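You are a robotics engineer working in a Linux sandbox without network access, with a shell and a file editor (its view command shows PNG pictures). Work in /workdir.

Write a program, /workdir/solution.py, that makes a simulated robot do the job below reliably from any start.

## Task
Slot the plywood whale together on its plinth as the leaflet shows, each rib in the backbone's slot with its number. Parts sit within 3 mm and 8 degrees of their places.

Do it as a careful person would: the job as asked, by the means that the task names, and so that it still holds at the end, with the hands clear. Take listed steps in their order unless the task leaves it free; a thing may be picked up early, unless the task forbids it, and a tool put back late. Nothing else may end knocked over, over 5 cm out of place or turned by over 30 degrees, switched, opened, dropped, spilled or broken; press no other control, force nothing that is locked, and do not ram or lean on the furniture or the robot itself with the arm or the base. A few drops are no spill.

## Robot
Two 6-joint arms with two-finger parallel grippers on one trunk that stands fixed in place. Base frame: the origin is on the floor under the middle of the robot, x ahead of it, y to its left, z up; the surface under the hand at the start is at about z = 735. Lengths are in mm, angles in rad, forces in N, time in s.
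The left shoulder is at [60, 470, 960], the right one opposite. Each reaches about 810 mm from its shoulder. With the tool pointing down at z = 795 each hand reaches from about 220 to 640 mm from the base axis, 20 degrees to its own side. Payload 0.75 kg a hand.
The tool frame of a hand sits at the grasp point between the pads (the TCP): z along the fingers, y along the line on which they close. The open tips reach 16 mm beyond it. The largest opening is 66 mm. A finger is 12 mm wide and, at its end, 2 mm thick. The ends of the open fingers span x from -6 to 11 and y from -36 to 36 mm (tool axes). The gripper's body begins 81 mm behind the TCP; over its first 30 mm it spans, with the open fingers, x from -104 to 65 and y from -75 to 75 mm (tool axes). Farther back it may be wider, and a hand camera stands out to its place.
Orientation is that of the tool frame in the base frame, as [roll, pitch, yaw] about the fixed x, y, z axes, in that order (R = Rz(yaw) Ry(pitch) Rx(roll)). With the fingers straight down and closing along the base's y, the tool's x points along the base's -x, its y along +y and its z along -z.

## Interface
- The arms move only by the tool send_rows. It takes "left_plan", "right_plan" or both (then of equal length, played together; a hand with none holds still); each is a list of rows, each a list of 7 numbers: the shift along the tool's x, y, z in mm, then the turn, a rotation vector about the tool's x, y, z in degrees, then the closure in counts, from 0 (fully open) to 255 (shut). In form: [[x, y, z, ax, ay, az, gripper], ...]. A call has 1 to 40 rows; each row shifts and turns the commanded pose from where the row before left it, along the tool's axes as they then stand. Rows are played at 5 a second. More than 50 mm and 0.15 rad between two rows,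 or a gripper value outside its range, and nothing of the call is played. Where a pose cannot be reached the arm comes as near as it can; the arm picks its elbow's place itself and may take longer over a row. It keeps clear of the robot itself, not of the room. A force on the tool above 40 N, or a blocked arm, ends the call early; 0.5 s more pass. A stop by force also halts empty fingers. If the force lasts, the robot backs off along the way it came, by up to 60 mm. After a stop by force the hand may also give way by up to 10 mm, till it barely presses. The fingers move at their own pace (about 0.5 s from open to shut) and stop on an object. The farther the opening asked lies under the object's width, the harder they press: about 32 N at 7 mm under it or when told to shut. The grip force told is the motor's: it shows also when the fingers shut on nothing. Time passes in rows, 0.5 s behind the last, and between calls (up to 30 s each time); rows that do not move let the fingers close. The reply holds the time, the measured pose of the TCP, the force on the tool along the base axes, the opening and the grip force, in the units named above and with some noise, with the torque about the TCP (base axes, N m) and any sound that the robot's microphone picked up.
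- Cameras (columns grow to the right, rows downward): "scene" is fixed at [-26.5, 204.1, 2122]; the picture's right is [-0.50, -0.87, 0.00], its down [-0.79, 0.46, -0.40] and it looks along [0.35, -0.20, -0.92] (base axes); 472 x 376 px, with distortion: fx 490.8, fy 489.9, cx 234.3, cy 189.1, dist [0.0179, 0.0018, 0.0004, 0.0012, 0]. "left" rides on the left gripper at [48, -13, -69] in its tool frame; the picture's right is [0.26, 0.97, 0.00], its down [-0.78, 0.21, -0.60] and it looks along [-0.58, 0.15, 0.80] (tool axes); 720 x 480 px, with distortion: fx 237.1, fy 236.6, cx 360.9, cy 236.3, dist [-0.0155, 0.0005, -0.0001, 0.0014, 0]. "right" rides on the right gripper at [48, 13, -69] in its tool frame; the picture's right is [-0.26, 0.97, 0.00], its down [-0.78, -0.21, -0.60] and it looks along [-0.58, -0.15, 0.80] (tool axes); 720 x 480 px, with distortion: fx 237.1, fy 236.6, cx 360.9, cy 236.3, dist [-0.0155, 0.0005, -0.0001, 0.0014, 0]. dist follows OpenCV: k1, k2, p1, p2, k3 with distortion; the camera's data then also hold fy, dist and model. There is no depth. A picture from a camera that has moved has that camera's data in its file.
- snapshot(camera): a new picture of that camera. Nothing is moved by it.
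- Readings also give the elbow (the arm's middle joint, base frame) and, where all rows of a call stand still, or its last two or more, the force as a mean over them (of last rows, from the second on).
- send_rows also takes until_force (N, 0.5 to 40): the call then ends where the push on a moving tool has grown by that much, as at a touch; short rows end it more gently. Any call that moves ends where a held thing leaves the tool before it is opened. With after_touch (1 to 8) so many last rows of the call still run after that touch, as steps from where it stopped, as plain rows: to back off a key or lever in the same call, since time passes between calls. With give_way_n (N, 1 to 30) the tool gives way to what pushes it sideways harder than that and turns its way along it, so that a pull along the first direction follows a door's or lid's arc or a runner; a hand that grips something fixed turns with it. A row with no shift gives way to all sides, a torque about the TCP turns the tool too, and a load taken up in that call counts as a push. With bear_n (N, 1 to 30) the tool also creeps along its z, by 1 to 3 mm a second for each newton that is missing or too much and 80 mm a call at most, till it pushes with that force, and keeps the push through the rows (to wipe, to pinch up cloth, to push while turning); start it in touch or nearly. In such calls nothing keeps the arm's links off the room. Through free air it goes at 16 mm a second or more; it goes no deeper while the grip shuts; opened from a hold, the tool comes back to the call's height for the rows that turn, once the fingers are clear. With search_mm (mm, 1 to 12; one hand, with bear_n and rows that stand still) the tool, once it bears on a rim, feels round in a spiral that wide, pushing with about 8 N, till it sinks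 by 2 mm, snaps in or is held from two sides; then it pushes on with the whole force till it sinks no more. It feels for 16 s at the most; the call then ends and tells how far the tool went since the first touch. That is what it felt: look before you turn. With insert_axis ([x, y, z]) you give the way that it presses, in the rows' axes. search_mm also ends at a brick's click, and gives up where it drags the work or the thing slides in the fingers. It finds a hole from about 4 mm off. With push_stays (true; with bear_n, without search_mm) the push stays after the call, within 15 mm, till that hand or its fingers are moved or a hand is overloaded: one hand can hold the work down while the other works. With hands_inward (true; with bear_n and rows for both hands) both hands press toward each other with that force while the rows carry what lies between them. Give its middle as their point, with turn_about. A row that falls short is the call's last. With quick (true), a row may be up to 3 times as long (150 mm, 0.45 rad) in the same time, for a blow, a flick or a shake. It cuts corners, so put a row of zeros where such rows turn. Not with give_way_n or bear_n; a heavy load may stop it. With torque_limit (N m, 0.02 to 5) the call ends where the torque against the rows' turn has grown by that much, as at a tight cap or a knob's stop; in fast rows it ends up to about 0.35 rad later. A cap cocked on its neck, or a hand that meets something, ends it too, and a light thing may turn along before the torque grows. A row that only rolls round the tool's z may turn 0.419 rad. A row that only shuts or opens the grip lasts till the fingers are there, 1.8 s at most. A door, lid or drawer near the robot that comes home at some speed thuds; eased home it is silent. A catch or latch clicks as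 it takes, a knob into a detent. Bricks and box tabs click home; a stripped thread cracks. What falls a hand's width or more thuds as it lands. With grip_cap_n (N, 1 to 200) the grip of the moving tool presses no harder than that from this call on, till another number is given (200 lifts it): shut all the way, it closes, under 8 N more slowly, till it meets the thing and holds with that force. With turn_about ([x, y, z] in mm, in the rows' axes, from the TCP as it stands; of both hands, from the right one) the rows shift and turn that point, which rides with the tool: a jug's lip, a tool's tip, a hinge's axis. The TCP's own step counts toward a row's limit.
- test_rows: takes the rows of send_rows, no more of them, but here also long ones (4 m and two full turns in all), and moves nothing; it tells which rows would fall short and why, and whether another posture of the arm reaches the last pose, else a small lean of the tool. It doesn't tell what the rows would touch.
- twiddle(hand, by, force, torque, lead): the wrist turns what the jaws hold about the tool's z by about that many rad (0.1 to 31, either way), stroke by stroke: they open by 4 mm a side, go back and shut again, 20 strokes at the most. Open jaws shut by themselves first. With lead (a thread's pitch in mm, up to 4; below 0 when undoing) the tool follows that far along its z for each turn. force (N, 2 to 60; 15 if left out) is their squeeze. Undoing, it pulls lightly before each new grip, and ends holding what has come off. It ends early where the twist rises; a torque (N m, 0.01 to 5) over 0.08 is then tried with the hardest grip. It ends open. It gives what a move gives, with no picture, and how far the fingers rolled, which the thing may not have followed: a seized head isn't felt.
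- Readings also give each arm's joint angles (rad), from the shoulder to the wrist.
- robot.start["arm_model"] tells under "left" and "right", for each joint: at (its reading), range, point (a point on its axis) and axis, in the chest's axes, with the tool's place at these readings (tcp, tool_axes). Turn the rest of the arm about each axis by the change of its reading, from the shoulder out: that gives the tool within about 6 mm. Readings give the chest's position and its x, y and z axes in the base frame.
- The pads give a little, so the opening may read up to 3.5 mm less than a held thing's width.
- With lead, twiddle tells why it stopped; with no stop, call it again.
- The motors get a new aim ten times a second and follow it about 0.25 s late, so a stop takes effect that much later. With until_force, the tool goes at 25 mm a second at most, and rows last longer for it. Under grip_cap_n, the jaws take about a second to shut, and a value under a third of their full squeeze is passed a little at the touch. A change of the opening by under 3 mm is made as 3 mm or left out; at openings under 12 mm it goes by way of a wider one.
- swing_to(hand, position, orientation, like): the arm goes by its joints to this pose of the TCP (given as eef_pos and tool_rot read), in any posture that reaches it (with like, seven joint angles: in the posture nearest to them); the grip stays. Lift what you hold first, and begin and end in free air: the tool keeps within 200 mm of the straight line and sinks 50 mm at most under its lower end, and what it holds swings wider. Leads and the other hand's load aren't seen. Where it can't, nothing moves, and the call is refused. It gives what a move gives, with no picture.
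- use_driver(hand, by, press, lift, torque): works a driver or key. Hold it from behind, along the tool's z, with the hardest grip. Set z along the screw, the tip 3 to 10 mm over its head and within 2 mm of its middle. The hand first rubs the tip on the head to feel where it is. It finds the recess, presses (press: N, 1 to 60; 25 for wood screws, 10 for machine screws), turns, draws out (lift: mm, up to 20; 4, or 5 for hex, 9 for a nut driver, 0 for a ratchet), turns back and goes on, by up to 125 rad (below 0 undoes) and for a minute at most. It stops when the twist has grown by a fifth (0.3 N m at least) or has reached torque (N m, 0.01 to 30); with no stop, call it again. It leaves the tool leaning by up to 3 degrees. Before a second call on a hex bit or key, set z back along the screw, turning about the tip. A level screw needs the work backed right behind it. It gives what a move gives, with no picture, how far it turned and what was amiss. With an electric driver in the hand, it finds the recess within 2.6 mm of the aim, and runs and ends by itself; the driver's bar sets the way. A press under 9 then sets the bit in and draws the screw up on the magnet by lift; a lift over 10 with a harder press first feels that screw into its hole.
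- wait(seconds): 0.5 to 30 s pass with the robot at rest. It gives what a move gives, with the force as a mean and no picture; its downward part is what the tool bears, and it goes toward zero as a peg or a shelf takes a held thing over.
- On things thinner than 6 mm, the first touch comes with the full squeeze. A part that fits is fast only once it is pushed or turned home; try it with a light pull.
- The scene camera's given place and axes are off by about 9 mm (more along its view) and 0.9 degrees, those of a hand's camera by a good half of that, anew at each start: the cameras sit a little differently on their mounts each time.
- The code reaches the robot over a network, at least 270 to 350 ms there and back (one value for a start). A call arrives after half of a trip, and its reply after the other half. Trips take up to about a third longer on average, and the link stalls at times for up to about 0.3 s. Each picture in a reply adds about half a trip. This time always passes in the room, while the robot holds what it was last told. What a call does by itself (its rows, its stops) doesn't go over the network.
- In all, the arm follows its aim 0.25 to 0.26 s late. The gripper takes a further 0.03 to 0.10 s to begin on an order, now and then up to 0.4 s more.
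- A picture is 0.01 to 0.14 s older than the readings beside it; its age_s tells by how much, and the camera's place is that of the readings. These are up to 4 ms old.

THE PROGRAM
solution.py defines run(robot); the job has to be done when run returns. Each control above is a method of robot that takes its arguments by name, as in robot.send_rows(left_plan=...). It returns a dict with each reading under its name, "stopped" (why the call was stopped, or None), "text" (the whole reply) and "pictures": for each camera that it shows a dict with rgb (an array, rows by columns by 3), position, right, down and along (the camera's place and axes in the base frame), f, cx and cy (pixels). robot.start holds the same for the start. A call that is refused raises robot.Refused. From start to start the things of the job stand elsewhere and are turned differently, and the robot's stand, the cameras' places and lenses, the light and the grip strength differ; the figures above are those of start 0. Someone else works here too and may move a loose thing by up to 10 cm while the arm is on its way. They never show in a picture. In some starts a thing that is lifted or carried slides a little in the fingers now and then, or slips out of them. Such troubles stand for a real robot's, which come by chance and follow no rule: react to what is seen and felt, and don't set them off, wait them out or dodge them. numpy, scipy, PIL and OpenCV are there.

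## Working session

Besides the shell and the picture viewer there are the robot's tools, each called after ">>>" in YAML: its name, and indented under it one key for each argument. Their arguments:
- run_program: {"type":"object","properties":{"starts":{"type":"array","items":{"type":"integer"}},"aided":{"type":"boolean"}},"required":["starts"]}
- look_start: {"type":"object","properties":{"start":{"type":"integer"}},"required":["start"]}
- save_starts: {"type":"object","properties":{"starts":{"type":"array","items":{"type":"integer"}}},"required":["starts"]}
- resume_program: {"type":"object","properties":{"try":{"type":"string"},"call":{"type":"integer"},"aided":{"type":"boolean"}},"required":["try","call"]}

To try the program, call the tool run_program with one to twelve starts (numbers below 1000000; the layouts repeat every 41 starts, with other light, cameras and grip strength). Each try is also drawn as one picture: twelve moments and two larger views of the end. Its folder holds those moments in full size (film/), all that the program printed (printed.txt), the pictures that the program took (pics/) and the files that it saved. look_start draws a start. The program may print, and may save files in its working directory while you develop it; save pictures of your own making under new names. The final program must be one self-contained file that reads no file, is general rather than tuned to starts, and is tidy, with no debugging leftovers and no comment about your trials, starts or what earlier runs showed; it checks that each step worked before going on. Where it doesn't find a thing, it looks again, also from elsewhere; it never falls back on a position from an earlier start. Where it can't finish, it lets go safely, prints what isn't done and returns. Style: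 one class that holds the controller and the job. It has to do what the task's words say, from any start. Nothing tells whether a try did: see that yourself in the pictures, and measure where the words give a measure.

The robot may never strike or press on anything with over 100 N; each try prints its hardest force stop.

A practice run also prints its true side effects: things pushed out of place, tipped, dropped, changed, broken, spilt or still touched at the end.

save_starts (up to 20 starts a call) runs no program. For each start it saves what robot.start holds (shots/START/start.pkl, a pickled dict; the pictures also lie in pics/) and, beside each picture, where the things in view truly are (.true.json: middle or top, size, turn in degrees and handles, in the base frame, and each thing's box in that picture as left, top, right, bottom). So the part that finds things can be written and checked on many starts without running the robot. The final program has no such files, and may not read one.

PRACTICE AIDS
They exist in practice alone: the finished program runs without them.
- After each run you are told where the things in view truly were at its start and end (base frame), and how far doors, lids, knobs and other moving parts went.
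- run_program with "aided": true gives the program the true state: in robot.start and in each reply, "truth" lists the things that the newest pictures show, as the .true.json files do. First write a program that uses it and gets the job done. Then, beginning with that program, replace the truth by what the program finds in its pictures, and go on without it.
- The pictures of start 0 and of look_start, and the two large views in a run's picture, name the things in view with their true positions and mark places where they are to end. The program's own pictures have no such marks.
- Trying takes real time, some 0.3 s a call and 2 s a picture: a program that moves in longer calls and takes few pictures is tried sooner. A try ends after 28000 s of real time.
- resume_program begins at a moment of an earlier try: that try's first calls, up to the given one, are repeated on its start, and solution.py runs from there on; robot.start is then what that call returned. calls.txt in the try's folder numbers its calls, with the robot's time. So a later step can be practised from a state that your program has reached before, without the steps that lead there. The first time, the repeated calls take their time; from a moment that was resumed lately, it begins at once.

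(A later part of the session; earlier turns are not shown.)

```bash
cd /workdir && cat src/d_core.py src/e_plan.py
```

```text
# ---------------------------------------------------------------- the controller and the job

HANDS = ("left", "right")
SIDE = {"left": 1, "right": -1}
OTHER = {"left": "right", "right": "left"}
GRIP_COUNTS = ((0, 8.0, 18.9, 34.9, 49.9, 65.9), (255, 225, 180, 120, 60, 0))
UP = np.array([0.0, 0.0, 1.0])
HAND_OVER_COST = 8.0

# What stands on the table: about where (seen from the plinth), how far from there (mm) and how much turned (degrees).
STATIONS = {"plinth": (None, 220, 25), "rest": ((20, 135), 100, 20), "block": ((70, -140), 150, 40),
            "left rack": ((-370, 50), 170, 40), "right rack": ((380, 50), 170, 40)}


class Trouble(Exception):
    """A step did not work out."""


class Lost(Trouble):
    """A thing is not where it was last seen."""


class WhaleBuilder:
    """Keeps one estimate of where the hands, the cameras and all the things truly are, and builds by it.

    Each of them is a node with a place in its parent's frame. All their errors share one
    covariance, and every picture narrows it.
    """

    def __init__(self, robot):
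        self.robot = robot
        self.nodes, self.arms, self.covariance = {}, {}, np.zeros((0, 0))
        self.grasps = {name: list(grasps_of(name)) for name in SEATS}
        start = robot.start
        chest = pose(start["chest position"], np.transpose(start["chest axes"]))
        for hand in HANDS:
            reading = self.reading_in(start, hand)
            arm = self.arms[hand] = arm_geometry(start["arm_model"][hand], chest)
            arm.command, arm.reading, arm.grip, arm.grasp, arm.way_out = reading, reading, 0, None, None
            arm.habits, arm.doubt = np.r_[np.zeros(6), FRICTION], np.diag(np.r_[np.full(6, 0.015), FRICTION / 6] ** 2)
            self.add_node(hand, None, reading, ARM_ERRORS)
            self.add_node(hand + " camera", hand, inv(reading) @ make_view(start["pictures"][hand]).pose,
                          spread((4, 4, 6), 0.5))
        self.add_node("scene camera", None, make_view(start["pictures"]["scene"]).pose, spread((9, 9, 15), 0.9))
        self.add_node("trunk", None, chest, np.zeros(6))
        self.take_readings(start)

    # ------------------------------------------------------------ where things are

    def add_node(self, name, parent, place, sigma):
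        first = len(self.covariance)
        self.covariance = block_diag(self.covariance, np.diag(sigma ** 2))
        self.nodes[name] = Record(parent=parent, place=place, basis=np.eye(6),
                                  errors=np.zeros(len(sigma)), span=slice(first, first + len(sigma)))

    def where(self, name):
        node = self.nodes[name]
        return self.where(node.parent) @ node.place if node.parent else node.place

    def slopes(self, name):
        """How a node twists, in the base frame, with each of the errors."""
        node = self.nodes[name]
        slopes = self.slopes(node.parent) if node.parent else np.zeros((6, len(self.covariance)))
        slopes[:, node.span] += adjoint(self.where(name)) @ node.basis
        return slopes

    def family(self, name):
        """A node and all that rides on it."""
        return [name] + [member for child, node in self.nodes.items() if node.parent == name
                         for member in self.family(child)]

    def correct(self, errors):
        for node in self.nodes.values():
            node.errors = node.errors + errors[node.span]
            node.place = node.place @ twist(node.basis @ errors[node.span])
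        for hand, arm in self.arms.items():
            self.nodes[hand].place = self.tool_for(hand, arm.reading)

    def loosen(self, name, sigma, about=np.eye(4)):
        """Allows that a node has twisted by about sigma, about a frame given in its own."""
        first, root = self.nodes[name].span.start, adjoint(about) * sigma
        self.covariance[first:first + 6, first:first + 6] += root @ root.T

    def attach(self, name, parent, place, sigma, about=np.eye(4)):
        node = self.nodes[name]
        node.parent, node.place = parent, place
        self.covariance[node.span] = self.covariance[:, node.span] = 0
        self.loosen(name, sigma, about)

    def remember(self):
        return self.covariance.copy(), {name: Record(**vars(node)) for name, node in self.nodes.items()}

    def recall(self, memory):
        self.covariance = memory[0].copy()
        self.nodes = {name: Record(**vars(node)) for name, node in memory[1].items()}

    @staticmethod
    def reading_in(reply, hand):
        return pose(reply[hand + "_eef_pos"], Rotation.from_euler("xyz", reply[hand + "_tool_rot"]).as_matrix())

    def take_readings(self, reply):
        for hand, arm in self.arms.items():
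            reading, node = self.reading_in(reply, hand), self.nodes[hand]
            self.loosen(hand, spread(0.5, 0.2) * np.sqrt(min(apart(arm.reading, reading) / 150, 1)))
            arm.reading, arm.opening = reading, reply[hand + "_opening"]
            node.place, node.basis = true_tool(arm, reading, node.errors)

    def tool_for(self, hand, reading):
        return true_tool(self.arms[hand], reading, self.nodes[hand].errors)[0]

    def reading_for(self, hand, tool):
        """What the arm reads when its tool is truly at this pose."""
        reading = tool
        for _ in range(3):
            reading = reading @ inv(self.tool_for(hand, reading)) @ tool
        return reading

    # ------------------------------------------------------------ looking

    def picture(self, camera):
        view = make_view(self.robot.snapshot(camera=camera)["pictures"][camera])
        view.eye = camera + " camera"
        return view

    def bodies(self, view, wanted):
        """All that may show in a view, as (name of its node, mesh, pose)."""
        bodies = [(name, SHAPES[name], self.where(name)) for name in self.nodes if name in SHAPES and name != "leaflet"]
        for hand, arm in self.arms.items():
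            own = view.eye in self.family(hand)
            solids = jaws(arm.opening, hand in wanted) if own else hand_solids(arm.opening)
            bodies += [(hand, shape, self.where(hand) @ place) for shape, place in solids]
        return bodies

    def register(self, view, wanted):
        """Corrects the estimate by the edges of the wanted things; tells how many of each one's were met."""
        def relative(name, place):
            return adjoint(inv(place)) @ (self.slopes(name) - self.slopes(view.eye))

        scale = np.array([1, 1, 1, 60, 60, 60])[:, None]
        seen = np.vstack([scale * relative(name, self.where(name)) for name in wanted])
        variances, directions = np.linalg.eigh(seen @ self.covariance @ seen.T)
        free = variances > 0.02 ** 2
        gain = self.covariance @ seen.T @ directions[:, free] / np.sqrt(variances[free])
        state, reach = np.zeros(free.sum()), 60
        while True:
            bodies, eye = self.bodies(view, wanted), inv(self.where(view.eye))
            chosen = [k for k, body in enumerate(bodies) if body[0] in wanted]
            samples = refine(view, [(shape, eye @ place) for _, shape, place in bodies], chosen,
                             {k: relative(bodies[k][0], bodies[k][2]) @ gain for k in chosen}, state, reach)
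            self.correct(gain @ (samples.state - state))
            if samples.reach <= 3:
                break
            state, reach = samples.state, 12 if samples.reach > 20 else 6 if samples.reach > 7 else 3
        self.covariance -= gain @ (np.eye(len(state)) - np.linalg.inv(samples.info)) @ gain.T
        samples.names = np.array([body[0] for body in bodies])[samples.body]
        return samples

    def search(self, view, name, span, angles):
        """Finds a thing on the table within span of its estimate, by how it looks from above."""
        eye, start, score = self.where(view.eye), self.where(name), 0
        bodies = [(SHAPES[member], self.where(member)) for member in self.family(name)]
        points = np.vstack([apply(inv(level(start, 0)) @ place, shape.points) for shape, place in bodies])
        middle = level(start, 0) @ move(*(points[:, :2].min(0) + points[:, :2].max(0)) / 2, np.median(points[:, 2]))
        cell = max(1.5, np.linalg.norm(middle[:3, 3] - eye[:3, 3]) / view.focal[0])
        shift = np.eye(4)
        for span, angles in ((span, angles), (15, np.arange(-6, 6.1, 1.5))):
            score, step = best_match(view, eye, [(shape, shift @ place) for shape, place in bodies],
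                                     shift @ middle, span, angles, cell)
            shift = step @ shift
        return score, shift @ start

    def observe(self, name, eye, place, sigma):
        """Takes in that a thing looks to lie at this place on the table from this camera."""
        rows = [0, 1, 5]
        for _ in range(2):
            now = self.where(name)
            seen = (adjoint(inv(now)) @ (self.slopes(name) - self.slopes(eye)))[rows]
            gain = self.covariance @ seen.T @ np.linalg.inv(seen @ self.covariance @ seen.T + np.diag(sigma[rows] ** 2))
            relative = inv(self.where(eye)) @ place
            self.correct(gain @ untwist(inv(now) @ place)[rows])
            place = self.where(eye) @ relative
        self.covariance -= gain @ seen @ self.covariance

    # ------------------------------------------------------------ moving

    def play(self, hand, commands, opening=None, pace=30.0, still=2, free=False):
        """Sends the commanded pose through these poses, by at most `pace` mm a row."""
        arm, poses = self.arms[hand], []
        if opening is not None:
            arm.grip = int(round(np.interp(opening, *GRIP_COUNTS)))
        last, start = arm.command, arm.reading
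        for goal in commands:
            step = untwist(inv(last) @ goal)
            count = int(np.ceil(max(np.linalg.norm(step[:3]) / pace, np.linalg.norm(step[3:]) / min(0.13, pace / 100))))
            poses += [between(last, goal, (k + 1) / count) for k in range(count)]
            last = goal
        poses += [last] * still
        for first in range(0, len(poses), 40):
            rows = []
            for goal in poses[first:first + 40]:
                step = untwist(inv(arm.command) @ goal)
                shift, degrees = step[:3].round(1), np.degrees(step[3:]).round(2)
                rows.append([*shift.tolist(), *degrees.tolist(), arm.grip])
                arm.command = arm.command @ twist(np.r_[shift, np.radians(degrees)])
            reply = self.robot.send_rows(**{hand + "_plan": rows})
            self.take_readings(reply)
            if reply["stopped"] or "out of reach" in reply["text"]:
                arm.command = arm.reading
                raise Trouble(f"the {hand} arm stopped short")
        if free:
            learn_habits(arm, [joints_for(arm, step) for step in (start, *poses)], joints_for(arm, arm.reading))

    def steer(self, hand, focus, goal, way, free=True):
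        """Takes a frame that rides on the tool to a goal near by, exactly across `way` and fairly so along it.

        The command is the one that does best over the likely cases of the soft joints.
        """
        arm, along = self.arms[hand], goal[:3, :3].T @ way
        now = joints_for(arm, arm.reading)
        wanted = joints_for(arm, raised(arm, self.reading_for(hand, goal @ inv(focus)), 0))
        weights = block_diag(np.eye(3) - 0.45 * np.outer(along, along), np.eye(3) * 70)
        levers, cases = weights @ adjoint(inv(focus)) @ joint_axes(arm, wanted), joint_cases(arm, wanted)

        def misses(push):
            return ((come_to_rest(cases, now, [now + push - arm.habits[:6]]) - wanted) @ levers.T).ravel()

        full = wanted - now + np.sign(wanted - now) * arm.habits[6:]
        fits = [least_squares(misses, full * used, x_scale=FRICTION, ftol=1e-3, method="lm")
                for used in (np.ones(6), (0, 1, 0, 1, 1, 1), (0, 1, 1, 1, 1, 1), (1, 1, 0, 1, 1, 1), (0, 0, 0, 1, 1, 1))]
        push = min(fits, key=lambda fit: fit.cost).x
        self.play(hand, [tool_at(arm, now + push - arm.habits[:6])], pace=15, free=free)

    def advance(self, hand, focus, goal, way, stride=4.0, free=True):
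        """Takes a frame that rides on the tool along `way` to its goal, stride by stride; tells whether it got there.

        The aim never runs far ahead of the hand, so the push on an obstacle stays gentle.
        """
        def left():
            return (goal[:3, 3] - (self.where(hand) @ focus)[:3, 3]) @ way

        aim = least = left()
        idle = 0
        while idle < 3:
            aim = aim - aim / np.ceil(aim / stride) if aim > 0.01 else min(aim, 0) - 1.5 * (least > 1.2)
            aim = max(aim, left() - stride - (5 if free else 2.5))
            self.steer(hand, focus, move(*(-aim * way)) @ goal, way, free)
            if left() < 1.2:
                return True
            idle = 0 if left() < least - 0.7 else idle + 1
            least = min(least, left())
        return False

    def trim(self, hand, focus, goal, way, within):
        """Steers again, a few times at most, while a frame that rides on the tool lies beside its goal."""
        for _ in range(3):
            if np.linalg.norm(np.cross((self.where(hand) @ focus - goal)[:3, 3], way)) < within:
                break
            self.steer(hand, focus, goal, way, False)

    def relax(self, hand):
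        """Takes back what the arm presses with."""
        arm = self.arms[hand]
        self.play(hand, [tool_at(arm, joints_for(arm, arm.reading) - arm.habits[:6])], pace=10)

    def back_off(self, hand, careful, farther=45):
        """Draws the hand out of its work, in small strides for the first stretch."""
        arm, start = self.arms[hand], self.where(hand)
        way, arm.way_out = arm.way_out, None
        self.relax(hand)
        self.advance(hand, PAD, move(*(careful * way)) @ start @ PAD, way, 6, False)
        self.steer(hand, PAD, raised(arm, move(*((careful + farther) * way)) @ start, 0) @ PAD, way)

    def margin(self, hand, tool):
        return reach_margin(self.arms[hand], self.reading_for(hand, tool))

    def obstacles(self, hand, ignore=()):
        """What a hand may run into: points all over the things, and the big convex things."""
        names = [name for name in self.nodes if name in SHAPES and name not in [*ignore, *self.family(hand)]]
        points = [apply(self.where(name), SKIN_POINTS[name]) for name in names]
        other = OTHER[hand]
        if other not in ignore:
            points.append(apply(self.where(other), hand_points(self.arms[other].opening)))
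        return np.vstack(points), [(SHAPES[name], self.where(name)) for name in names if name in CONVEX]

    def load(self, hand):
        """The hand's solids, and boxes round what it holds."""
        return hand_solids(self.arms[hand].opening) + [(bounding_box(SHAPES[name]), self.nodes[name].place)
                                                       for name in self.family(hand) if name in SHAPES]

    @staticmethod
    def clearance(solids, tool, obstacles):
        """How far solids that ride on the tool stay from the table and the obstacles."""
        points, convex = obstacles
        points = apply(inv(tool), points)
        own = np.vstack([apply(place, shape.points) for shape, place in solids])
        points = points[((points > own.min(0) - 40) & (points < own.max(0) + 40)).all(1)]
        corners = apply(tool, own)
        return min(40, corners[:, 2].min() - TABLE_TOP,
                   *[gap(shape, apply(inv(place), points)) for shape, place in solids],
                   *[gap(shape, apply(inv(place), corners)) for shape, place in convex])

    def travel(self, hand, tool, opening=None):
        """Goes to a pose in free air: up, over with all joints turning evenly, and down."""
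        arm, solids, obstacles = self.arms[hand], self.load(hand), self.obstacles(hand)
        ends = arm.command, self.reading_for(hand, tool)
        routes = []
        for height in (0, 30, 60, 100, 150, 220):
            top = min(end[2, 3] for end in ends) + height
            start, goal = [raised(arm, end, max(top - end[2, 3], 0)) for end in ends]
            first, last = joints_for(arm, start), joints_for(arm, goal)
            path = [between(ends[0], start, 0.5),
                    *[tool_at(arm, joints) for joints in np.linspace(first, last, int(abs(last - first).max() / 0.08) + 6)],
                    between(goal, ends[1], 0.5), ends[1]]
            room = min(self.clearance(solids, self.tool_for(hand, step), obstacles)
                       + max(0, 25 - min(apart(step, end) for end in ends) / 2) for step in path)
            routes.append((room, path))
            if room > 30:
                break
        room, path = max(routes, key=lambda route: route[0])
        if room < 15:
            raise Trouble(f"the {hand} hand finds no free way")
        self.play(hand, path, opening, 40, free=True)

    def calibrate_fingers(self, hand):
        """Finds how the camera sits by the fingers' outline against the room."""
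        self.travel(hand, facing((450, SIDE[hand] * 400, 1130), 0, pitch=50))
        for opening in (66, 19):
            self.play(hand, [], opening, still=4)
            self.register(self.picture(hand), [hand])

    # ------------------------------------------------------------ planning

    def seat(self, name):
        parent, place, _ = SEATS[name]
        return self.where(parent) @ place

    def home(self, name):
        """Where a part's seat is when all beneath it sits true."""
        return self.home(SEATS[name][0]) @ SEATS[name][1] if name in SEATS else self.where(name)

    def efforts(self, hand, name, grasps, place, lift, most_slack, care=25):
        """What it costs the hand to work with each grasp when the part is at this place; infinite where it cannot."""
        obstacles, costs = self.obstacles(hand, [name, OTHER[hand]]), np.full(len(grasps), np.inf)
        for k, grasp in enumerate(grasps):
            tool = place @ grasp.tool
            if tool[2, 2] > -0.2 or reach_margin(self.arms[hand], tool) < -30:
                continue
            reach = min(self.margin(hand, move(z=z) @ tool) for z in (0, lift))
            if reach > 0:
                room = self.clearance(hand_solids(grasp.width + min(grasp.slack, most_slack)), tool, obstacles)
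                if room > 1.5:
                    costs[k] = care / (reach + 3) + 6 / room
        return costs

    def meeting(self, grasps):
        """A place in the air where each hand can hold a part by its grasp, or None."""
        left, right = grasps["left"], grasps["right"]
        if left.tool[:3, 2] @ right.tool[:3, 2] > 0.35:
            return None
        for a, b in ((left, right), (right, left)):
            points = apply(inv(a.tool) @ b.tool, hand_points(b.width + min(b.slack, 12)))
            if any(gap(shape, apply(inv(place), points)) < 6 for shape, place in hand_solids(a.width + min(a.slack, 12))):
                return None
        directions = [right.tool[:3, 2] - left.tool[:3, 2], right.tool[:3, 2] + left.tool[:3, 2] + 1e-3 * left.tool[:3, 0]]
        middle, places = (left.tool[:3, 3] + right.tool[:3, 3]) / 2, []
        for pitch in (0, 25, 50, 75, 100):
            for skew in (0, -25, 25):
                aim = (turn("z", skew) @ turn("y", -pitch))[:3, :3]
                rotation = Rotation.align_vectors([aim[:, 1], -aim[:, 2]], directions, [np.inf, 1])[0].as_matrix()
                place = pose((350 + pitch, 0, 960), rotation) @ move(*-middle)
                places.append((min(self.margin(hand, place @ grasps[hand].tool @ move(z=z))
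                                   for hand in HANDS for z in (0, -60)), place))
        reach, place = max(places, key=lambda entry: entry[0])
        return place if reach > 8 else None

    def steadying_pose(self, name, turned):
        """A pose of the free hand with its fingertips just over the whale's back, clear of the other's work; or None."""
        hand, support, spot = STEADY[name]
        spot, tips = apply(self.where(support), spot), np.vstack([shape.points for shape, _ in jaws(0)])
        work = self.seat(name) @ turned @ inv(self.nodes[name].place)
        points, convex = self.obstacles(hand, [OTHER[hand]])
        around = points[np.linalg.norm(points - spot, axis=1) > 25], convex
        busy = np.vstack([apply(move(z=z) @ work, hand_points(30)) for z in (0, 40, 80, 120)]), []
        best = (0, None)
        for yaw, pitch, roll in product((0, 30, 60, 90), (0, 20, 35, 50), (0, 20, 35, 50)):
            tool = facing(spot, 0, -SIDE[hand] * yaw, pitch, -SIDE[hand] * roll)
            heights = apply(tool, tips)[:, 2]
            lowest = apply(tool, np.average(tips, 0, np.exp(heights.min() - heights)))
            tool = move(*(spot - lowest)[:2], spot[2] + 0.5 - heights.min()) @ tool
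            merit = min(self.margin(hand, tool) / 2, 40 - 30 * (1 + tool[2, 2]))
            if merit > best[0]:
                merit = min(merit, 3 * self.clearance(hand_solids(0), tool, around) - 6,
                            self.clearance(hand_solids(0), tool, busy) - 10)
                best = max(best, (merit, tool), key=lambda entry: entry[0])
        self.steady_merit = best[0]
        return best[1]

    def plan(self, name):
        """The cheapest chain of grasps that brings a part, from hand to hand, to its seat.

        Gives the chain as (hand, grasp, place of the hand-over), and how the part is turned in its seat.
        """
        grasps, holder, queue = self.grasps[name], self.nodes[name].parent, []
        if holder in HANDS:
            grasps = [Record(**{**vars(self.arms[holder].grasp), "tool": inv(self.nodes[name].place)}), *grasps]
            queue.append((0, 0, ((holder, 0),)))
        else:
            for hand in HANDS:
                for k, cost in enumerate(self.efforts(hand, name, grasps, self.where(name), 25, 16)):
                    if cost < np.inf:
                        heappush(queue, (0, cost + grasps[k].cost, ((hand, k),)))
        turns = [np.eye(4)] if name in ("backbone", "fluke", "name plate") else [np.eye(4), turn("z", 180)]
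        seating = {hand: np.array([self.efforts(hand, name, grasps, self.seat(name) @ turned, SEATS[name][2][0] + 8, 7, 50)
                                   for turned in turns]) for hand in HANDS}
        if name in STEADY:
            seating[STEADY[name][0]] += HAND_OVER_COST
        best, reached = (np.inf, None), {}
        while queue and queue[0][0] < best[0]:
            _, cost, chain = heappop(queue)
            hand, k = chain[-1]
            if (hand, k) in reached:
                continue
            place = self.meeting({h: grasps[j] for h, j in chain[-2:]}) if len(chain) > 1 else np.eye(4)
            if place is None:
                continue
            reached[hand, k] = place
            best = min(best, (cost + seating[hand][:, k].min(), chain), key=lambda entry: entry[0])
            for j, onward in enumerate(seating[OTHER[hand]].min(0)):
                total = cost + HAND_OVER_COST + grasps[j].cost
                if len(chain) < 4 and total < best[0]:
                    heappush(queue, (total + min(onward, HAND_OVER_COST), total, (*chain, (OTHER[hand], j))))
        if best[1] is None:
            raise Trouble(f"no hand can bring the {name} to its seat")
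        hand, k = best[1][-1]
        self.plan_cost = best[0]
        return [(h, grasps[j], reached[h, j]) for h, j in best[1]], turns[seating[hand][:, k].argmin()]
```

```bash
cd /workdir && cat src/f_job.py src/x_log.py; cat lg.sh vw.py build.sh
```

```text
    # ------------------------------------------------------------ finding the kit

    @staticmethod
    def play_of(name):
        """How loosely a part sits in a slot."""
        if name == "fluke":
            return spread((1, 0.3, 1), (0.5, 2, 0.5))
        if name == "backbone":
            return spread((1, 0.2, 0.3), (0.7, 0.15, 0.15))
        return spread((0.3, 0.15, 0.2), (0.7, 0.4, 0.25))

    def carriers(self, name):
        """A thing and all that it stands on, down to the table or a hand."""
        parent = self.nodes[name].parent
        return [name] + (self.carriers(parent) if parent in SHAPES else [])

    def held_by(self, hand):
        return [name for name in self.family(hand) if name in SHAPES]

    def allow_for(self, name, size):
        """Allows that a thing has slid in the fingers, in its slot or over the table by about `size` mm."""
        node = self.nodes[name]
        if node.parent in HANDS:
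            self.loosen(name, spread((1, 0.05, 1), (0.2, 2, 0.2)) * size, inv(node.place) @ PAD)
        elif node.parent:
            self.loosen(name, spread(0.5, 0.4) * size)
        else:
            self.loosen(name, spread((1, 1, 0), (0, 0, 0.4)) * size)

    def look(self, hand, *names):
        """Corrects the estimate by a picture from a hand, and checks that these things are where it has them.

        Where one of them, or what it stands on, or the hand's load is not met as expected, a wider fit is tried.
        """
        keys = list(dict.fromkeys(key for name in (*names, *self.held_by(hand)) for key in self.carriers(name)))
        wanted = list(dict.fromkeys(member for key in keys for member in self.family(key)))
        for name in wanted:
            if self.nodes[name].parent:
                self.loosen(name, spread(0.05, 0.05))

        def share(samples, key):
            own = samples.names == key
            hits = samples.hit[own if own.sum() > 20 else np.isin(samples.names, self.family(key))]
            return (hits.sum() + 4) / (len(hits) + 6)

        view, before = self.picture(hand), self.remember()
        best = self.register(view, wanted)
        for size in (3, 10):
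            doubtful = [key for key in keys if share(best, key) < 0.6]
            if not doubtful:
                break
            kept = self.remember()
            self.recall(before)
            for key in doubtful:
                self.allow_for(key, size)
            again = self.register(view, wanted)
            if sum(share(again, key) - share(best, key) for key in keys) > 0.15:
                best = again
            else:
                self.recall(kept)
        for key in reversed(keys):
            if share(best, key) < 0.28 and key not in self.held_by(hand):
                self.recall(before)
                raise Lost(f"the {key} is not where it was")
        return best

    def park(self, hand):
        tool = facing((300, SIDE[hand] * 560, 1000), 0)
        if apart(self.where(hand), tool) > 50:
            self.travel(hand, tool)

    def view_from(self, hand, target, distance, yaw, pitch):
        tools = [facing(target, distance, yaw, pitch + more) for more in (0, 10, -10, 20, -20, 30)]
        self.park(OTHER[hand])
        self.travel(hand, next((tool for tool in tools if self.margin(hand, tool) > 0), tools[0]),
                    None if self.held_by(hand) else 66)

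    def survey(self):
        """Finds the plinth, the racks and the rest of the kit from above, and then from near by."""
        for hand in HANDS:
            self.calibrate_fingers(hand)
            self.park(hand)
        view = self.picture("scene")
        for name, (guess, span, angle) in STATIONS.items():
            place = self.where("plinth") @ move(*guess) if guess else move(460, 20, TABLE_TOP) @ turn("z", -90)
            self.add_node(name, None, place, spread((span, span, 0), (0, 0, angle)))
            for part, (store, spot, _) in STORES.items():
                if store == name:
                    self.add_node(part, name, spot, self.play_of(part))
            score, place = self.search(view, name, span, np.arange(-angle, angle + 1, 5))
            self.observe(name, view.eye, place, spread(4, 2))
            say('found', name, round(score, 2), deg(place))
        self.add_node("leaflet", None, self.where("rest") @ move(0, 28), np.zeros(6))
        for hand in HANDS:
            side = SIDE[hand]
            for distance, yaw, pitch in ((170, -30, 20), (130, -60, 15), (130, -90, 30), (130, 0, 30)):
                self.view_from(hand, apply(self.where("plinth"), (-side * 70, 0, 20)), distance, side * yaw, pitch)
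                self.look(hand, "plinth")
            self.view_from(hand, apply(self.where(hand + " rack"), (0, 0, 30)), 170, 0, 5)
            self.look(hand, hand + " rack")

    def survey_again(self):
        """Looks from above whether anything on the table has been moved."""
        for hand in HANDS:
            self.park(hand)
        view = self.picture("scene")
        for name in STATIONS:
            if any(member not in ("block",) for member in self.family(name)):
                score, place = self.search(view, name, 130, np.arange(-45, 46, 5))
                say('found again', name, round(score, 2), deg(inv(self.where(name)) @ place))
                if score > 0.5 and apart(self.where(name), place) > 12:
                    self.attach(name, None, place, spread((100, 100, 0), (0, 0, 20)))
                    self.observe(name, view.eye, place, spread(4, 2))
                else:
                    self.allow_for(name, 4)

    # ------------------------------------------------------------ handling a part

    def holds(self, hand):
        arm = self.arms[hand]
        return arm.grasp is not None and -max(3, arm.grasp.width / 6) < arm.opening - arm.grasp.width < 3

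    def roomy_opening(self, hand, name, grasp, tool):
        """An opening that leaves the fingers about as far from a part as from its neighbours."""
        obstacles = self.obstacles(hand, [name])
        extras = [extra for extra in (18, 14, 11, 8) if extra <= grasp.slack
                  and self.clearance(hand_solids(grasp.width + extra), tool, obstacles) > extra / 3]
        return grasp.width + max(extras, default=min(grasp.slack, 7))

    def grip(self, hand, name, grasp, way):
        """Comes in along `way`, looking, and shuts the fingers on a part; checks that they have it."""
        def goal(back):
            return move(*(-back * way)) @ self.where(name) @ grasp.tool @ PAD

        arm = self.arms[hand]
        arm.way_out = -way
        for back, stride in ((30, 15), (14, 7), (5, 4), (0, 3)):
            self.look(hand, name)
            if not self.advance(hand, PAD, goal(back), way, stride, back > 10):
                raise Trouble(f"the fingers do not get to the {name}")
        self.trim(hand, PAD, goal(0), way, 1.2)
        say('   grip miss', deg(inv(goal(0)) @ self.where(hand) @ PAD))
        arm.grasp = grasp
        self.play(hand, [], 0, still=3)
        if not self.holds(hand):
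            raise Trouble(f"the fingers have missed the {name}")
        place = PAD @ twist(untwist(inv(self.where(hand) @ PAD) @ goal(0)) * (1, 0, 1, 0, 1, 0)) @ inv(grasp.tool @ PAD)
        sigma = spread((1, 0.25, 1), (0.6, 2, 0.5)) if grasp.width < 7 else spread((1, 0.7, 1), (2.5, 2, 2))
        self.attach(name, hand, place, sigma, inv(place) @ PAD)

    def let_go(self, hand, name):
        """Opens the fingers and draws the hand out."""
        arm = self.arms[hand]
        grasp, arm.grasp = arm.grasp, None
        if grasp.axial:
            arm.way_out = -self.where(hand)[:3, 2]
        self.relax(hand)
        self.play(hand, [], self.roomy_opening(hand, name, grasp, self.where(hand)), still=3)
        self.back_off(hand, 26)

    def reach_for(self, hand, name, grasp):
        tool = self.where(name) @ grasp.tool
        way = tool[:3, 2] if grasp.axial else -UP
        self.park(OTHER[hand])
        self.travel(hand, raised(self.arms[hand], move(*(-85 * way)) @ tool, 0), self.roomy_opening(hand, name, grasp, tool))
        self.grip(hand, name, grasp, way)
        self.arms[hand].way_out = UP

    def pick(self, hand, name, grasp):
        station = self.carriers(name)[-1]
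        self.reach_for(hand, name, grasp)
        self.allow_for(station, 0.5)
        self.back_off(hand, 8 + (SEATS[name][2][0] if station == "plinth" else STORES[name][2]), 50)
        self.check_load(hand, name, station)

    def check_load(self, hand, name, *others):
        if not self.holds(hand):
            raise Trouble(f"the {name} has slipped out of the fingers")
        self.look(hand, *others)
        say('   in hand', deg(inv(PAD) @ self.nodes[name].place @ self.arms[hand].grasp.tool @ PAD))

    def hand_over(self, hand, name, grasp, place):
        """Passes a part to this hand from the other, at a place in the air."""
        giver = OTHER[hand]
        self.park(hand)
        self.travel(giver, place @ inv(self.nodes[name].place))
        self.check_load(giver, name)
        tool = self.where(name) @ grasp.tool
        self.travel(hand, tool @ move(z=-60), grasp.width + min(grasp.slack, 12))
        self.grip(hand, name, grasp, tool[:3, 2])
        self.arms[hand].way_out, self.arms[giver].way_out = None, -self.where(giver)[:3, 2]
        self.let_go(giver, name)
        self.park(giver)
        self.allow_for(name, 1)
        self.check_load(hand, name)

    def steady(self, name, turned):
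        """Sets the free hand's fingertips on the whale's back where a part might tip it."""
        hand, support, _ = STEADY[name]
        tool = None if self.held_by(hand) else self.steadying_pose(name, turned)
        say('   steadying', tool is not None)
        if tool is not None:
            tips = inv(self.where(support)) @ tool @ PAD
            self.travel(hand, raised(self.arms[hand], tool, 60), 0)
            self.arms[hand].way_out = UP
            for height, stride in ((14, 12), (0, 4)):
                self.look(hand, support)
                self.advance(hand, PAD, move(z=height) @ self.where(support) @ tips, -UP, stride, height > 0)
            say('   steady miss', deg(inv(self.where(support) @ tips) @ self.where(hand) @ PAD))
        return tool is not None

    def touched(self, name):
        """Allows for what a part in the fingers, and the work that it has met, may have given."""
        self.allow_for(name, 0.6)
        self.allow_for("plinth", 0.4)
        if name == "backbone" or SEATS[name][0] == "backbone":
            for member in ("backbone", *LEG_SLOTS):
                if self.nodes[member].parent == "plinth":
                    self.loosen(member, self.play_of(member))
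        if SEATS[name][0] == "backbone":
            self.loosen("backbone", spread(0, (0, 1, 0)), move(np.clip(SEATS[name][1][0, 3], *LEG_SLOTS.values())))

    def lower(self, hand, name, turned):
        """Takes a held part through the mouths of its slots to just over its seat; tells whether it got there."""
        parent, _, gates = SEATS[name]
        for height in (*[gate + 4 for gate in gates], max(gates[-1] - 7, 1), 1):
            for _ in range(2):
                above = self.where(name)[2, 3] - self.seat(name)[2, 3]
                if above < height + 1.5:
                    break
                free = height > gates[0]
                seat = self.seat(name) if above > gates[-1] - 3 else self.home(name)
                self.advance(hand, self.nodes[name].place, move(z=height) @ seat @ turned, -UP, 6 if free else 3, free)
                if not free:
                    self.touched(name)
                self.check_load(hand, name, parent)
                say('   at', round(height), deg(inv(move(z=height) @ self.seat(name) @ turned) @ self.where(name)),
                    'seat off', (self.seat(name) - self.home(name))[:3, 3])
            if self.where(name)[2, 3] - self.seat(name)[2, 3] > height + 3:
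                return False
        return True

    def set_in(self, hand, name, turned):
        """Lowers a part into its seat, anew each time that it catches, and lets go."""
        def goal(height):
            return move(z=height) @ self.seat(name) @ turned

        arm, (parent, spot, gates) = self.arms[hand], SEATS[name]
        steadied = name in STEADY and self.steady(name, turned)
        if not steadied:
            self.park(OTHER[hand])
        self.travel(hand, raised(arm, goal(gates[0]) @ inv(self.nodes[name].place), 70))
        for _ in range(4):
            arm.way_out = UP
            self.check_load(hand, name, parent)
            self.advance(hand, self.nodes[name].place, goal(gates[0] + 18), -UP, 14)
            self.check_load(hand, name, parent)
            if self.lower(hand, name, turned):
                break
            self.back_off(hand, goal(gates[0] + 8)[2, 3] - self.where(name)[2, 3], 20)
            self.touched(name)
        else:
            raise Trouble(f"the {name} does not go into its seat")
        self.attach(name, parent, spot @ turned, self.play_of(name) * 2)
        self.let_go(hand, name)
        if steadied:
            self.back_off(OTHER[hand], 5, 55)
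        self.loosen(name, spread((0, 0, 2), (0, 1.5, 0)))
        self.look(hand, name)
        say('   placed', deg(inv(spot @ turned) @ self.nodes[name].place), 'backbone', deg(inv(self.seat('backbone')) @ self.where('backbone')))

    def draw_in_plinth(self):
        """Slides the plinth a little toward the robot, by the name plate that stands in it."""
        name = "name plate"
        place, grasps = self.nodes[name].place, self.grasps[name]
        costs = {hand: self.efforts(hand, name, grasps, self.where(name), 0, 8) for hand in HANDS}
        _, hand, k = min((cost + grasp.cost, hand, k) for hand in HANDS for k, (cost, grasp) in enumerate(zip(costs[hand], grasps)))
        self.reach_for(hand, name, grasps[k])
        self.attach(name, "plinth", place, self.play_of(name))
        start, inward = self.where(hand), -self.where("plinth")[:3, 1]
        room = (self.where("block") - self.where("plinth"))[:3, 3] @ inward - 102
        for way in np.linspace(0, np.clip(room, 5, 30), 7)[1:]:
            self.steer(hand, PAD, move(*(inward * way)) @ start @ PAD, inward, False)
        self.nodes["plinth"].place = move(*(self.where(hand) - start)[:2, 3]) @ self.where("plinth")
        self.allow_for("plinth", 5)
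        self.let_go(hand, name)
        self.look(hand, name)

    # ------------------------------------------------------------ the job

    def seated(self, name):
        parent, spot, _ = SEATS[name]
        node = self.nodes[name]
        return node.parent == parent and node.place[2, 3] - spot[2, 3] < 2.2

    def install(self, name):
        chain, turned = self.plan(name)
        say('=====', name, [(h, deg(g.tool @ PAD), g.width) for h, g, _ in chain])
        for _, grasp, _ in chain:
            grasp.cost += 2
        if self.nodes[name].parent not in HANDS:
            self.pick(chain[0][0], name, chain[0][1])
        for hand, grasp, place in chain[1:]:
            self.hand_over(hand, name, grasp, place)
        self.set_in(chain[-1][0], name, turned)

    def recover(self, name):
        """Gets the hands clear after a step that failed, and finds out anew where things are."""
        for hand, arm in self.arms.items():
            if not (self.held_by(hand) and self.holds(hand)):
                if self.held_by(hand):
                    self.attach(name, *STORES[name][:2], self.play_of(name))
                if arm.grasp is not None:
                    self.play(hand, [], arm.grasp.width + min(arm.grasp.slack, 8), still=3)
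                arm.grasp = None
            if arm.way_out is not None:
                self.back_off(hand, 30, 50)
        self.survey_again()

    def build(self):
        self.survey()
        for name in SEATS:
            for _ in range(3):
                try:
                    self.install(name)
                except Trouble as trouble:
                    print(trouble)
                    self.recover(name)
                if self.seated(name):
                    break
                say('!! NOT SEATED', name)
            else:
                raise Trouble(f"the {name} is not in its seat")
            if name == "name plate" and self.where("plinth")[0, 3] > 480:
                self.draw_in_plinth()
        for hand in HANDS:
            self.park(hand)


def run(robot):
    WhaleBuilder(robot).build()


import pickle, os, re, traceback
np.set_printoptions(precision=2, suppress=True, linewidth=250)
def say(*a): print(*a, file=open('log.txt', 'a'))
def deg(p): t = untwist(p); return np.r_[t[:3], np.degrees(t[3:])]
class Dev(WhaleBuilder):
    n = 0
    def picture(self, camera, tag=''):
        v = super().picture(camera); v.n = self.n; self.n += 1; v.tag = tag; self.last_view = v
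        self.dump(v); return v
    def dump(self, v):
        d = dict(vars(v)); d['rgb'] = cv2.imencode('.png', v.rgb.astype('u1'))[1]
        d['where'] = {n: self.where(n) for n in self.nodes}; d['opening'] = {h: a.opening for h, a in self.arms.items()}
        pickle.dump(d, open(f'view_{v.n:03d}.pkl', 'wb'))
    def register(self, view, wanted):
        view.before = getattr(view, 'before', None) or (self.remember(), {h: Record(**vars(a)) for h, a in self.arms.items()}, list(wanted))
        before = {n: inv(self.where(view.eye)) @ self.where(n) for n in wanted}
        s = super().register(view, wanted)
        say('  reg', view.n, view.eye, ' '.join(f'{n.replace(" ", "")}:{s.hit[s.names == n].sum()}/{(s.names == n).sum()}' for n in wanted if (s.names == n).any()),
            'moved', deg(inv(before[wanted[0]]) @ inv(self.where(view.eye)) @ self.where(wanted[0])))
        return s
    def look(self, *a, **k):
        try: return super().look(*a, **k)
        finally: self.dump(self.last_view)
    def steer(self, hand, focus, goal, way, free=True):
        super().steer(hand, focus, goal, way, free)
        e = self.where(hand) @ focus
        print(hand, int(free), *way.round(1), *(e - goal)[:3, 3].round(2), *np.degrees(rotvec(e @ inv(goal))).round(2), file=open('steer.txt', 'a'))
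    def take_readings(self, reply):
        self.reply = reply; super().take_readings(reply)
    def play(self, hand, commands, *a, **k):
        try: super().play(hand, commands, *a, **k)
        finally:
            r = self.reply; arm = self.arms[hand]
            say(hand[0], 't', r['t'], 'at', np.round(self.where(hand)[:3, 3], 1), 'lag', np.round(1000 * (joints_for(arm, arm.reading) - joints_for(arm, arm.command))).astype(int),
                'sag', np.round(1000 * arm.habits[:6]).astype(int), 'F', r[hand + '_wrist_force'], 'op', arm.opening, r['stopped'] or '', [l[:200] for l in r['text'].split('\n') if not re.match('(t:|left_|right_|left joints allow|right joints allow|chest|stops so|hardest|stopped|truth)', l)] or '')
def _trace(name):
    def f(self, *a, **k):
        say(' >', name, *[x for x in a if isinstance(x, (str, int, float)) and not isinstance(x, bool)])
        try: return getattr(WhaleBuilder, name)(self, *a, **k)
        except Trouble as e:
            if not getattr(e, 'said', 0): say('!! TROUBLE in', name, type(e).__name__, e); e.said = 1
            raise
    setattr(Dev, name, f)
for _n in 'advance back_off travel grip let_go pick hand_over steady set_in install draw_in_plinth recover'.split(): _trace(_n)
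def run(robot):
    b = Dev(robot)
    try: b.build()
    except Exception as e:
        say(traceback.format_exc()); print('EXC', repr(e))
        for c in ('scene', 'left', 'right'): b.picture(c)
#!/bin/bash
# lg.sh RUN FROM TO : log between two patterns, compact
awk "/$2/{p=1} p&&/$3/&&!/$2/{exit} p" /workdir/runs/$1/log.txt | sed -E 's/ +/ /g' | cut -c1-${4:-190}
"""python vw.py RUN N N N ... : model edges over dumped views -> v/w.png"""
from dev import *
def over(v,zoom=1,only=None,plain=False):
    eye=inv(v.where[v.eye]); names=[n for n in v.where if n in SHAPES and n not in('leaflet','trunk')]
    bodies=[(SHAPES[n],eye@v.where[n]) for n in names]; k=len(bodies)
    for h in HANDS: bodies+=[(s,eye@v.where[h]@p) for s,p in (jaws(v.opening[h]) if h in v.eye else hand_solids(v.opening[h]))]
    s=edge_samples(v,bodies,range(k),3)
    if plain: s.pixel=s.pixel[:0]
    im=draw(v,s,zoom,flip='scene' not in v.eye); cv2.putText(im,str(v.n),(6,22),0,.7,(255,255,0),2); return im
if __name__=='__main__':
    a=sys.argv[2:]; z=1
    if a[0][0]=='z': z=float(a.pop(0)[1:])
    ims=[over(LV(sys.argv[1],int(n.rstrip('p'))),z,plain=n.endswith('p')) for n in a]
    h,w=max(i.shape[0] for i in ims),max(i.shape[1] for i in ims)
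    ims=[cv2.copyMakeBorder(i,0,h-i.shape[0],0,w-i.shape[1],0) for i in ims]
    save('w',tile(ims,min(len(ims),2)))
#!/bin/bash
cd /workdir; cat src/[a-w]_*.py > solution.py; for f in "$@"; do cat $f >> solution.py; done; python -c "import ast;ast.parse(open('solution.py').read())"
```

```bash
cd /workdir && ./lg.sh 025_start2 "===== fluke" "NOT SEATED" 200 | grep -v "^ > " | cut -c1-210 | sed -n 1,110p
```

```text
===== fluke [('right', array([ 0. , -2.5, -1.6, -90. , -0. , -0. ]), np.float64(35.4))]
l t 2936.1 at [302.4 559.8 998.7] lag [ 4 3 2 0 -13 4] sag [-2 -5 7 -6 -7 2] F [4.8, 1.1, -0.2] op 0.0 
r t 2944.7 at [ 292.9 -138.3 844.1] lag [ 2 23 -10 14 5 -11] sag [-4 9 -4 15 3 -7] F [5.6, 7.4, -3.1] op 46.5 
 reg 332 right camera fluke:107/107 moved [ 0.65 1.8 5.95 -0.17 -1.58 -0.21]
r t 2947.0 at [ 294.7 -139.2 835.3] lag [-1 -8 -2 5 2 -9] sag [ 1 8 -1 9 0 -6] F [0.1, 1.0, 1.8] op 46.5 
r t 2948.4 at [ 294.5 -139.9 820.8] lag [ 1 -8 2 6 -1 -4] sag [ 2 8 4 8 -2 -3] F [1.6, 1.7, 2.3] op 46.5 
r t 2949.9 at [ 295.2 -139. 808. ] lag [ 1 -7 2 9 2 -4] sag [ 1 8 4 8 -2 -3] F [-0.2, 0.5, 2.6] op 46.5 
r t 2951.4 at [ 294.9 -139.2 794. ] lag [ 1 -4 2 7 0 -1] sag [ 1 9 5 8 -2 -3] F [-1.1, -1.8, 1.9] op 46.5 
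 reg 333 right camera fluke:153/153 moved [-0.28 1.31 -0.12 0.03 -0.02 0.15]
r t 2953.5 at [ 296. -137.7 791.1] lag [ 0 4 -9 10 9 -2] sag [ 1 10 3 9 0 -2] F [2.1, 2.5, 1.7] op 46.5 
r t 2954.9 at [ 294.6 -140.5 783.3] lag [ 1 -1 2 8 4 0] sag [ 1 12 3 9 1 -2] F [-1.6, -2.9, 3.2] op 46.5 
r t 2956.4 at [ 295.4 -138.9 778.4] lag [ 0 0 -2 12 4 -5] sag [ 1 12 2 9 1 -3] F [-0.6, 0.7, 1.6] op 46.5 
 reg 334 right camera fluke:171/176 moved [ 0.19 0.26 0.19 -0.03 -0.02 0.14]
r t 2958.5 at [ 295.7 -138.2 777.2] lag [ 0 -5 -1 9 3 -3] sag [ 1 12 2 9 1 -3] F [-0.4, -0.6, 2.0] op 46.5 
r t 2959.9 at [ 296.2 -137.9 775.8] lag [ 1 -6 -2 9 3 -3] sag [ 1 12 2 9 1 -3] F [-0.9, 0.1, 3.3] op 46.5 
r t 2961.5 at [ 295.5 -138.6 773.8] lag [ 0 -4 -1 12 1 -7] sag [ 1 12 2 9 1 -3] F [-0.8, -1.4, 1.3] op 46.5 
r t 2963.0 at [ 294.8 -139.3 771.5] lag [ 0 -5 -1 9 10 -4] sag [ 1 12 2 9 1 -3] F [-2.4, -2.0, 2.5] op 46.5 
 reg 335 right camera fluke:172/185 moved [-0.1 0.08 -0.2 0.06 -0. 0.04]
r t 2965.2 at [ 296.7 -139. 770.2] lag [ 3 -3 -4 11 5 -3] sag [ 1 12 2 9 1 -3] F [0.1, 0.0, 2.9] op 46.5 
r t 2966.7 at [ 296.4 -139.1 769.4] lag [ 1 -5 -1 20 4 -11] sag [ 1 12 2 9 1 -3] F [-0.7, 0.6, 3.3] op 46.5 
r t 2968.2 at [ 296.3 -139.1 768.8] lag [ 1 -4 -1 18 3 -10] sag [ 1 12 2 9 1 -3] F [0.1, 0.1, 2.9] op 46.5 
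r t 2969.6 at [ 296.2 -139.2 768.4] lag [ 1 -3 0 18 2 -9] sag [ 1 12 2 9 1 -3] F [-2.2, -2.1, 2.3] op 46.5 
r t 2971.1 at [ 296.3 -139.6 767. ] lag [ 2 -6 -2 16 9 -6] sag [ 1 12 2 9 1 -3] F [-1.4, -2.5, 2.4] op 46.5 
r t 2972.6 at [ 296.4 -139.6 766.9] lag [ 1 -3 -2 19 7 -10] sag [ 1 12 2 9 1 -3] F [-1.5, -1.3, 2.1] op 46.5 
r t 2974.0 at [ 296.6 -139.5 766.8] lag [ 5 -2 -1 10 5 1] sag [ 1 12 2 9 1 -3] F [-1.4, -1.7, 2.0] op 46.5 
r t 2975.5 at [ 296.6 -139.5 766.7] lag [ 2 -2 -1 18 3 -6] sag [ 1 12 2 9 1 -3] F [-2.5, -1.8, 2.7] op 46.5 
!! TROUBLE in grip Trouble the fingers do not get to the fluke
r t 2977.0 at [ 297. -140.2 766.7] lag [ 2 13 0 9 6 1] sag [ 1 12 2 9 1 -3] F [-1.3, -1.6, -3.3] op 46.5 
r t 2978.5 at [ 296.3 -141. 768.1] lag [ 1 22 2 15 6 -6] sag [ 1 12 2 9 1 -3] F [-0.4, -0.5, -4.9] op 46.5 
r t 2980.0 at [ 296.8 -139.9 771. ] lag [ 2 22 2 12 3 -1] sag [ 1 12 2 9 1 -3] F [-0.4, -0.5, -5.0] op 46.5 
r t 2981.5 at [ 297.4 -139.1 773.6] lag [ 2 20 -1 9 2 0] sag [ 1 12 2 9 1 -3] F [1.3, 2.1, -5.5] op 46.5 
r t 2983.0 at [ 297.6 -138.9 776.9] lag [ 1 20 1 11 -2 -4] sag [ 1 12 2 9 1 -3] F [2.5, 1.7, -4.9] op 46.5 
r t 2984.5 at [ 297.3 -139.3 780.4] lag [ 1 20 3 12 -2 -4] sag [ 1 12 2 9 1 -3] F [2.4, 2.7, -5.1] op 46.5 
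r t 2986.0 at [ 297.9 -138.7 782.6] lag [ 1 20 0 13 -6 -5] sag [ 1 12 2 9 1 -3] F [2.3, 4.7, -5.8] op 46.5 
r t 2987.5 at [ 297.3 -139.6 785.9] lag [ 2 20 2 13 -1 -4] sag [ 1 12 2 9 1 -3] F [1.9, 1.2, -3.5] op 46.5 
r t 2988.9 at [ 297.4 -139.2 787.7] lag [ 2 20 -2 12 0 -4] sag [ 1 12 2 9 1 -3] F [2.3, 2.7, -5.5] op 46.5 
r t 2990.4 at [ 297.1 -139.6 790.8] lag [ 2 20 3 12 -1 -4] sag [ 1 12 2 9 1 -3] F [1.0, -0.3, -4.6] op 46.5 
r t 2991.8 at [ 297.2 -139.4 791.1] lag [ 2 19 0 12 0 -4] sag [ 1 12 2 9 1 -3] F [1.5, 2.8, -4.3] op 46.5 
r t 2993.4 at [ 297.3 -139.3 791.2] lag [ 2 20 -1 12 -1 -4] sag [ 1 12 2 9 1 -3] F [0.2, 1.3, -2.8] op 46.5 
r t 2994.9 at [ 297. -139.7 791.6] lag [ 2 17 0 12 -1 -4] sag [ 1 12 2 9 1 -3] F [-0.1, -0.5, -3.1] op 46.5 
r t 2997.0 at [ 296.6 -139.9 849. ] lag [ 2 20 2 11 3 -3] sag [ 1 9 2 9 2 -2] F [1.1, 1.8, -4.5] op 46.5 
r t 3002.9 at [ 305.4 -559.6 999.9] lag [ -3 18 -16 -8 0 1] sag [ 4 6 -7 -3 2 4] F [6.5, -2.1, 0.3] op 46.5 
found again plinth 0.63 [-0. -0. 0. 0. 0. -0.]
found again rest 0.8 [-0. 0. -0. 0. 0. 0.]
found again block 0.89 [-0.04 -3.09 0. 0. 0. -1.5 ]
found again left rack 0.76 [-6.21 -0. 0. 0. 0. 0. ]
found again right rack 0.8 [ 3.35 0. 0. 0. 0. -0. ]
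```

```bash
cd /workdir && ls runs/025_start2 | grep -v view_ ; tail -5 runs/025_start2/calls.txt; ./lg.sh 018_start0 "===== fluke" "===== spout" 200 | grep -E "at |placed|in hand|=====" | grep -v "^[lr] t" | head -30
```

```text
calls.txt
film
film.png
log.txt
pics
printed.txt
solution.py
steer.txt
2067 3301.2 s send_rows
2068 3301.5 s snapshot
2069 3302.6 s snapshot
2070 3303.1 s snapshot
2071 3303.7 s snapshot
===== fluke [('right', array([ 0. , -2.5, -1.6, -90. , -0. , -0. ]), np.float64(35.4))]
 in hand [-1.71 -0.16 -1.71 -0.09 -0.64 -0.34]
 in hand [-1.74 -0.15 -1.74 -0.2 -0.57 -0.32]
 in hand [-1.75 -0.14 -1.76 -0.3 -0.52 -0.33]
 in hand [-1.75 -0.13 -1.78 -0.36 -0.5 -0.34]
 in hand [-1.71 -0.11 -1.77 -0.39 -0.4 -0.39]
 in hand [-1.71 -0.11 -1.77 -0.41 -0.4 -0.41]
 placed [ 0.29 -0.01 0.23 0.01 0.31 0.06] backbone [ 0.05 -0.27 -0.14 0.15 -0.15 -0.42]
```

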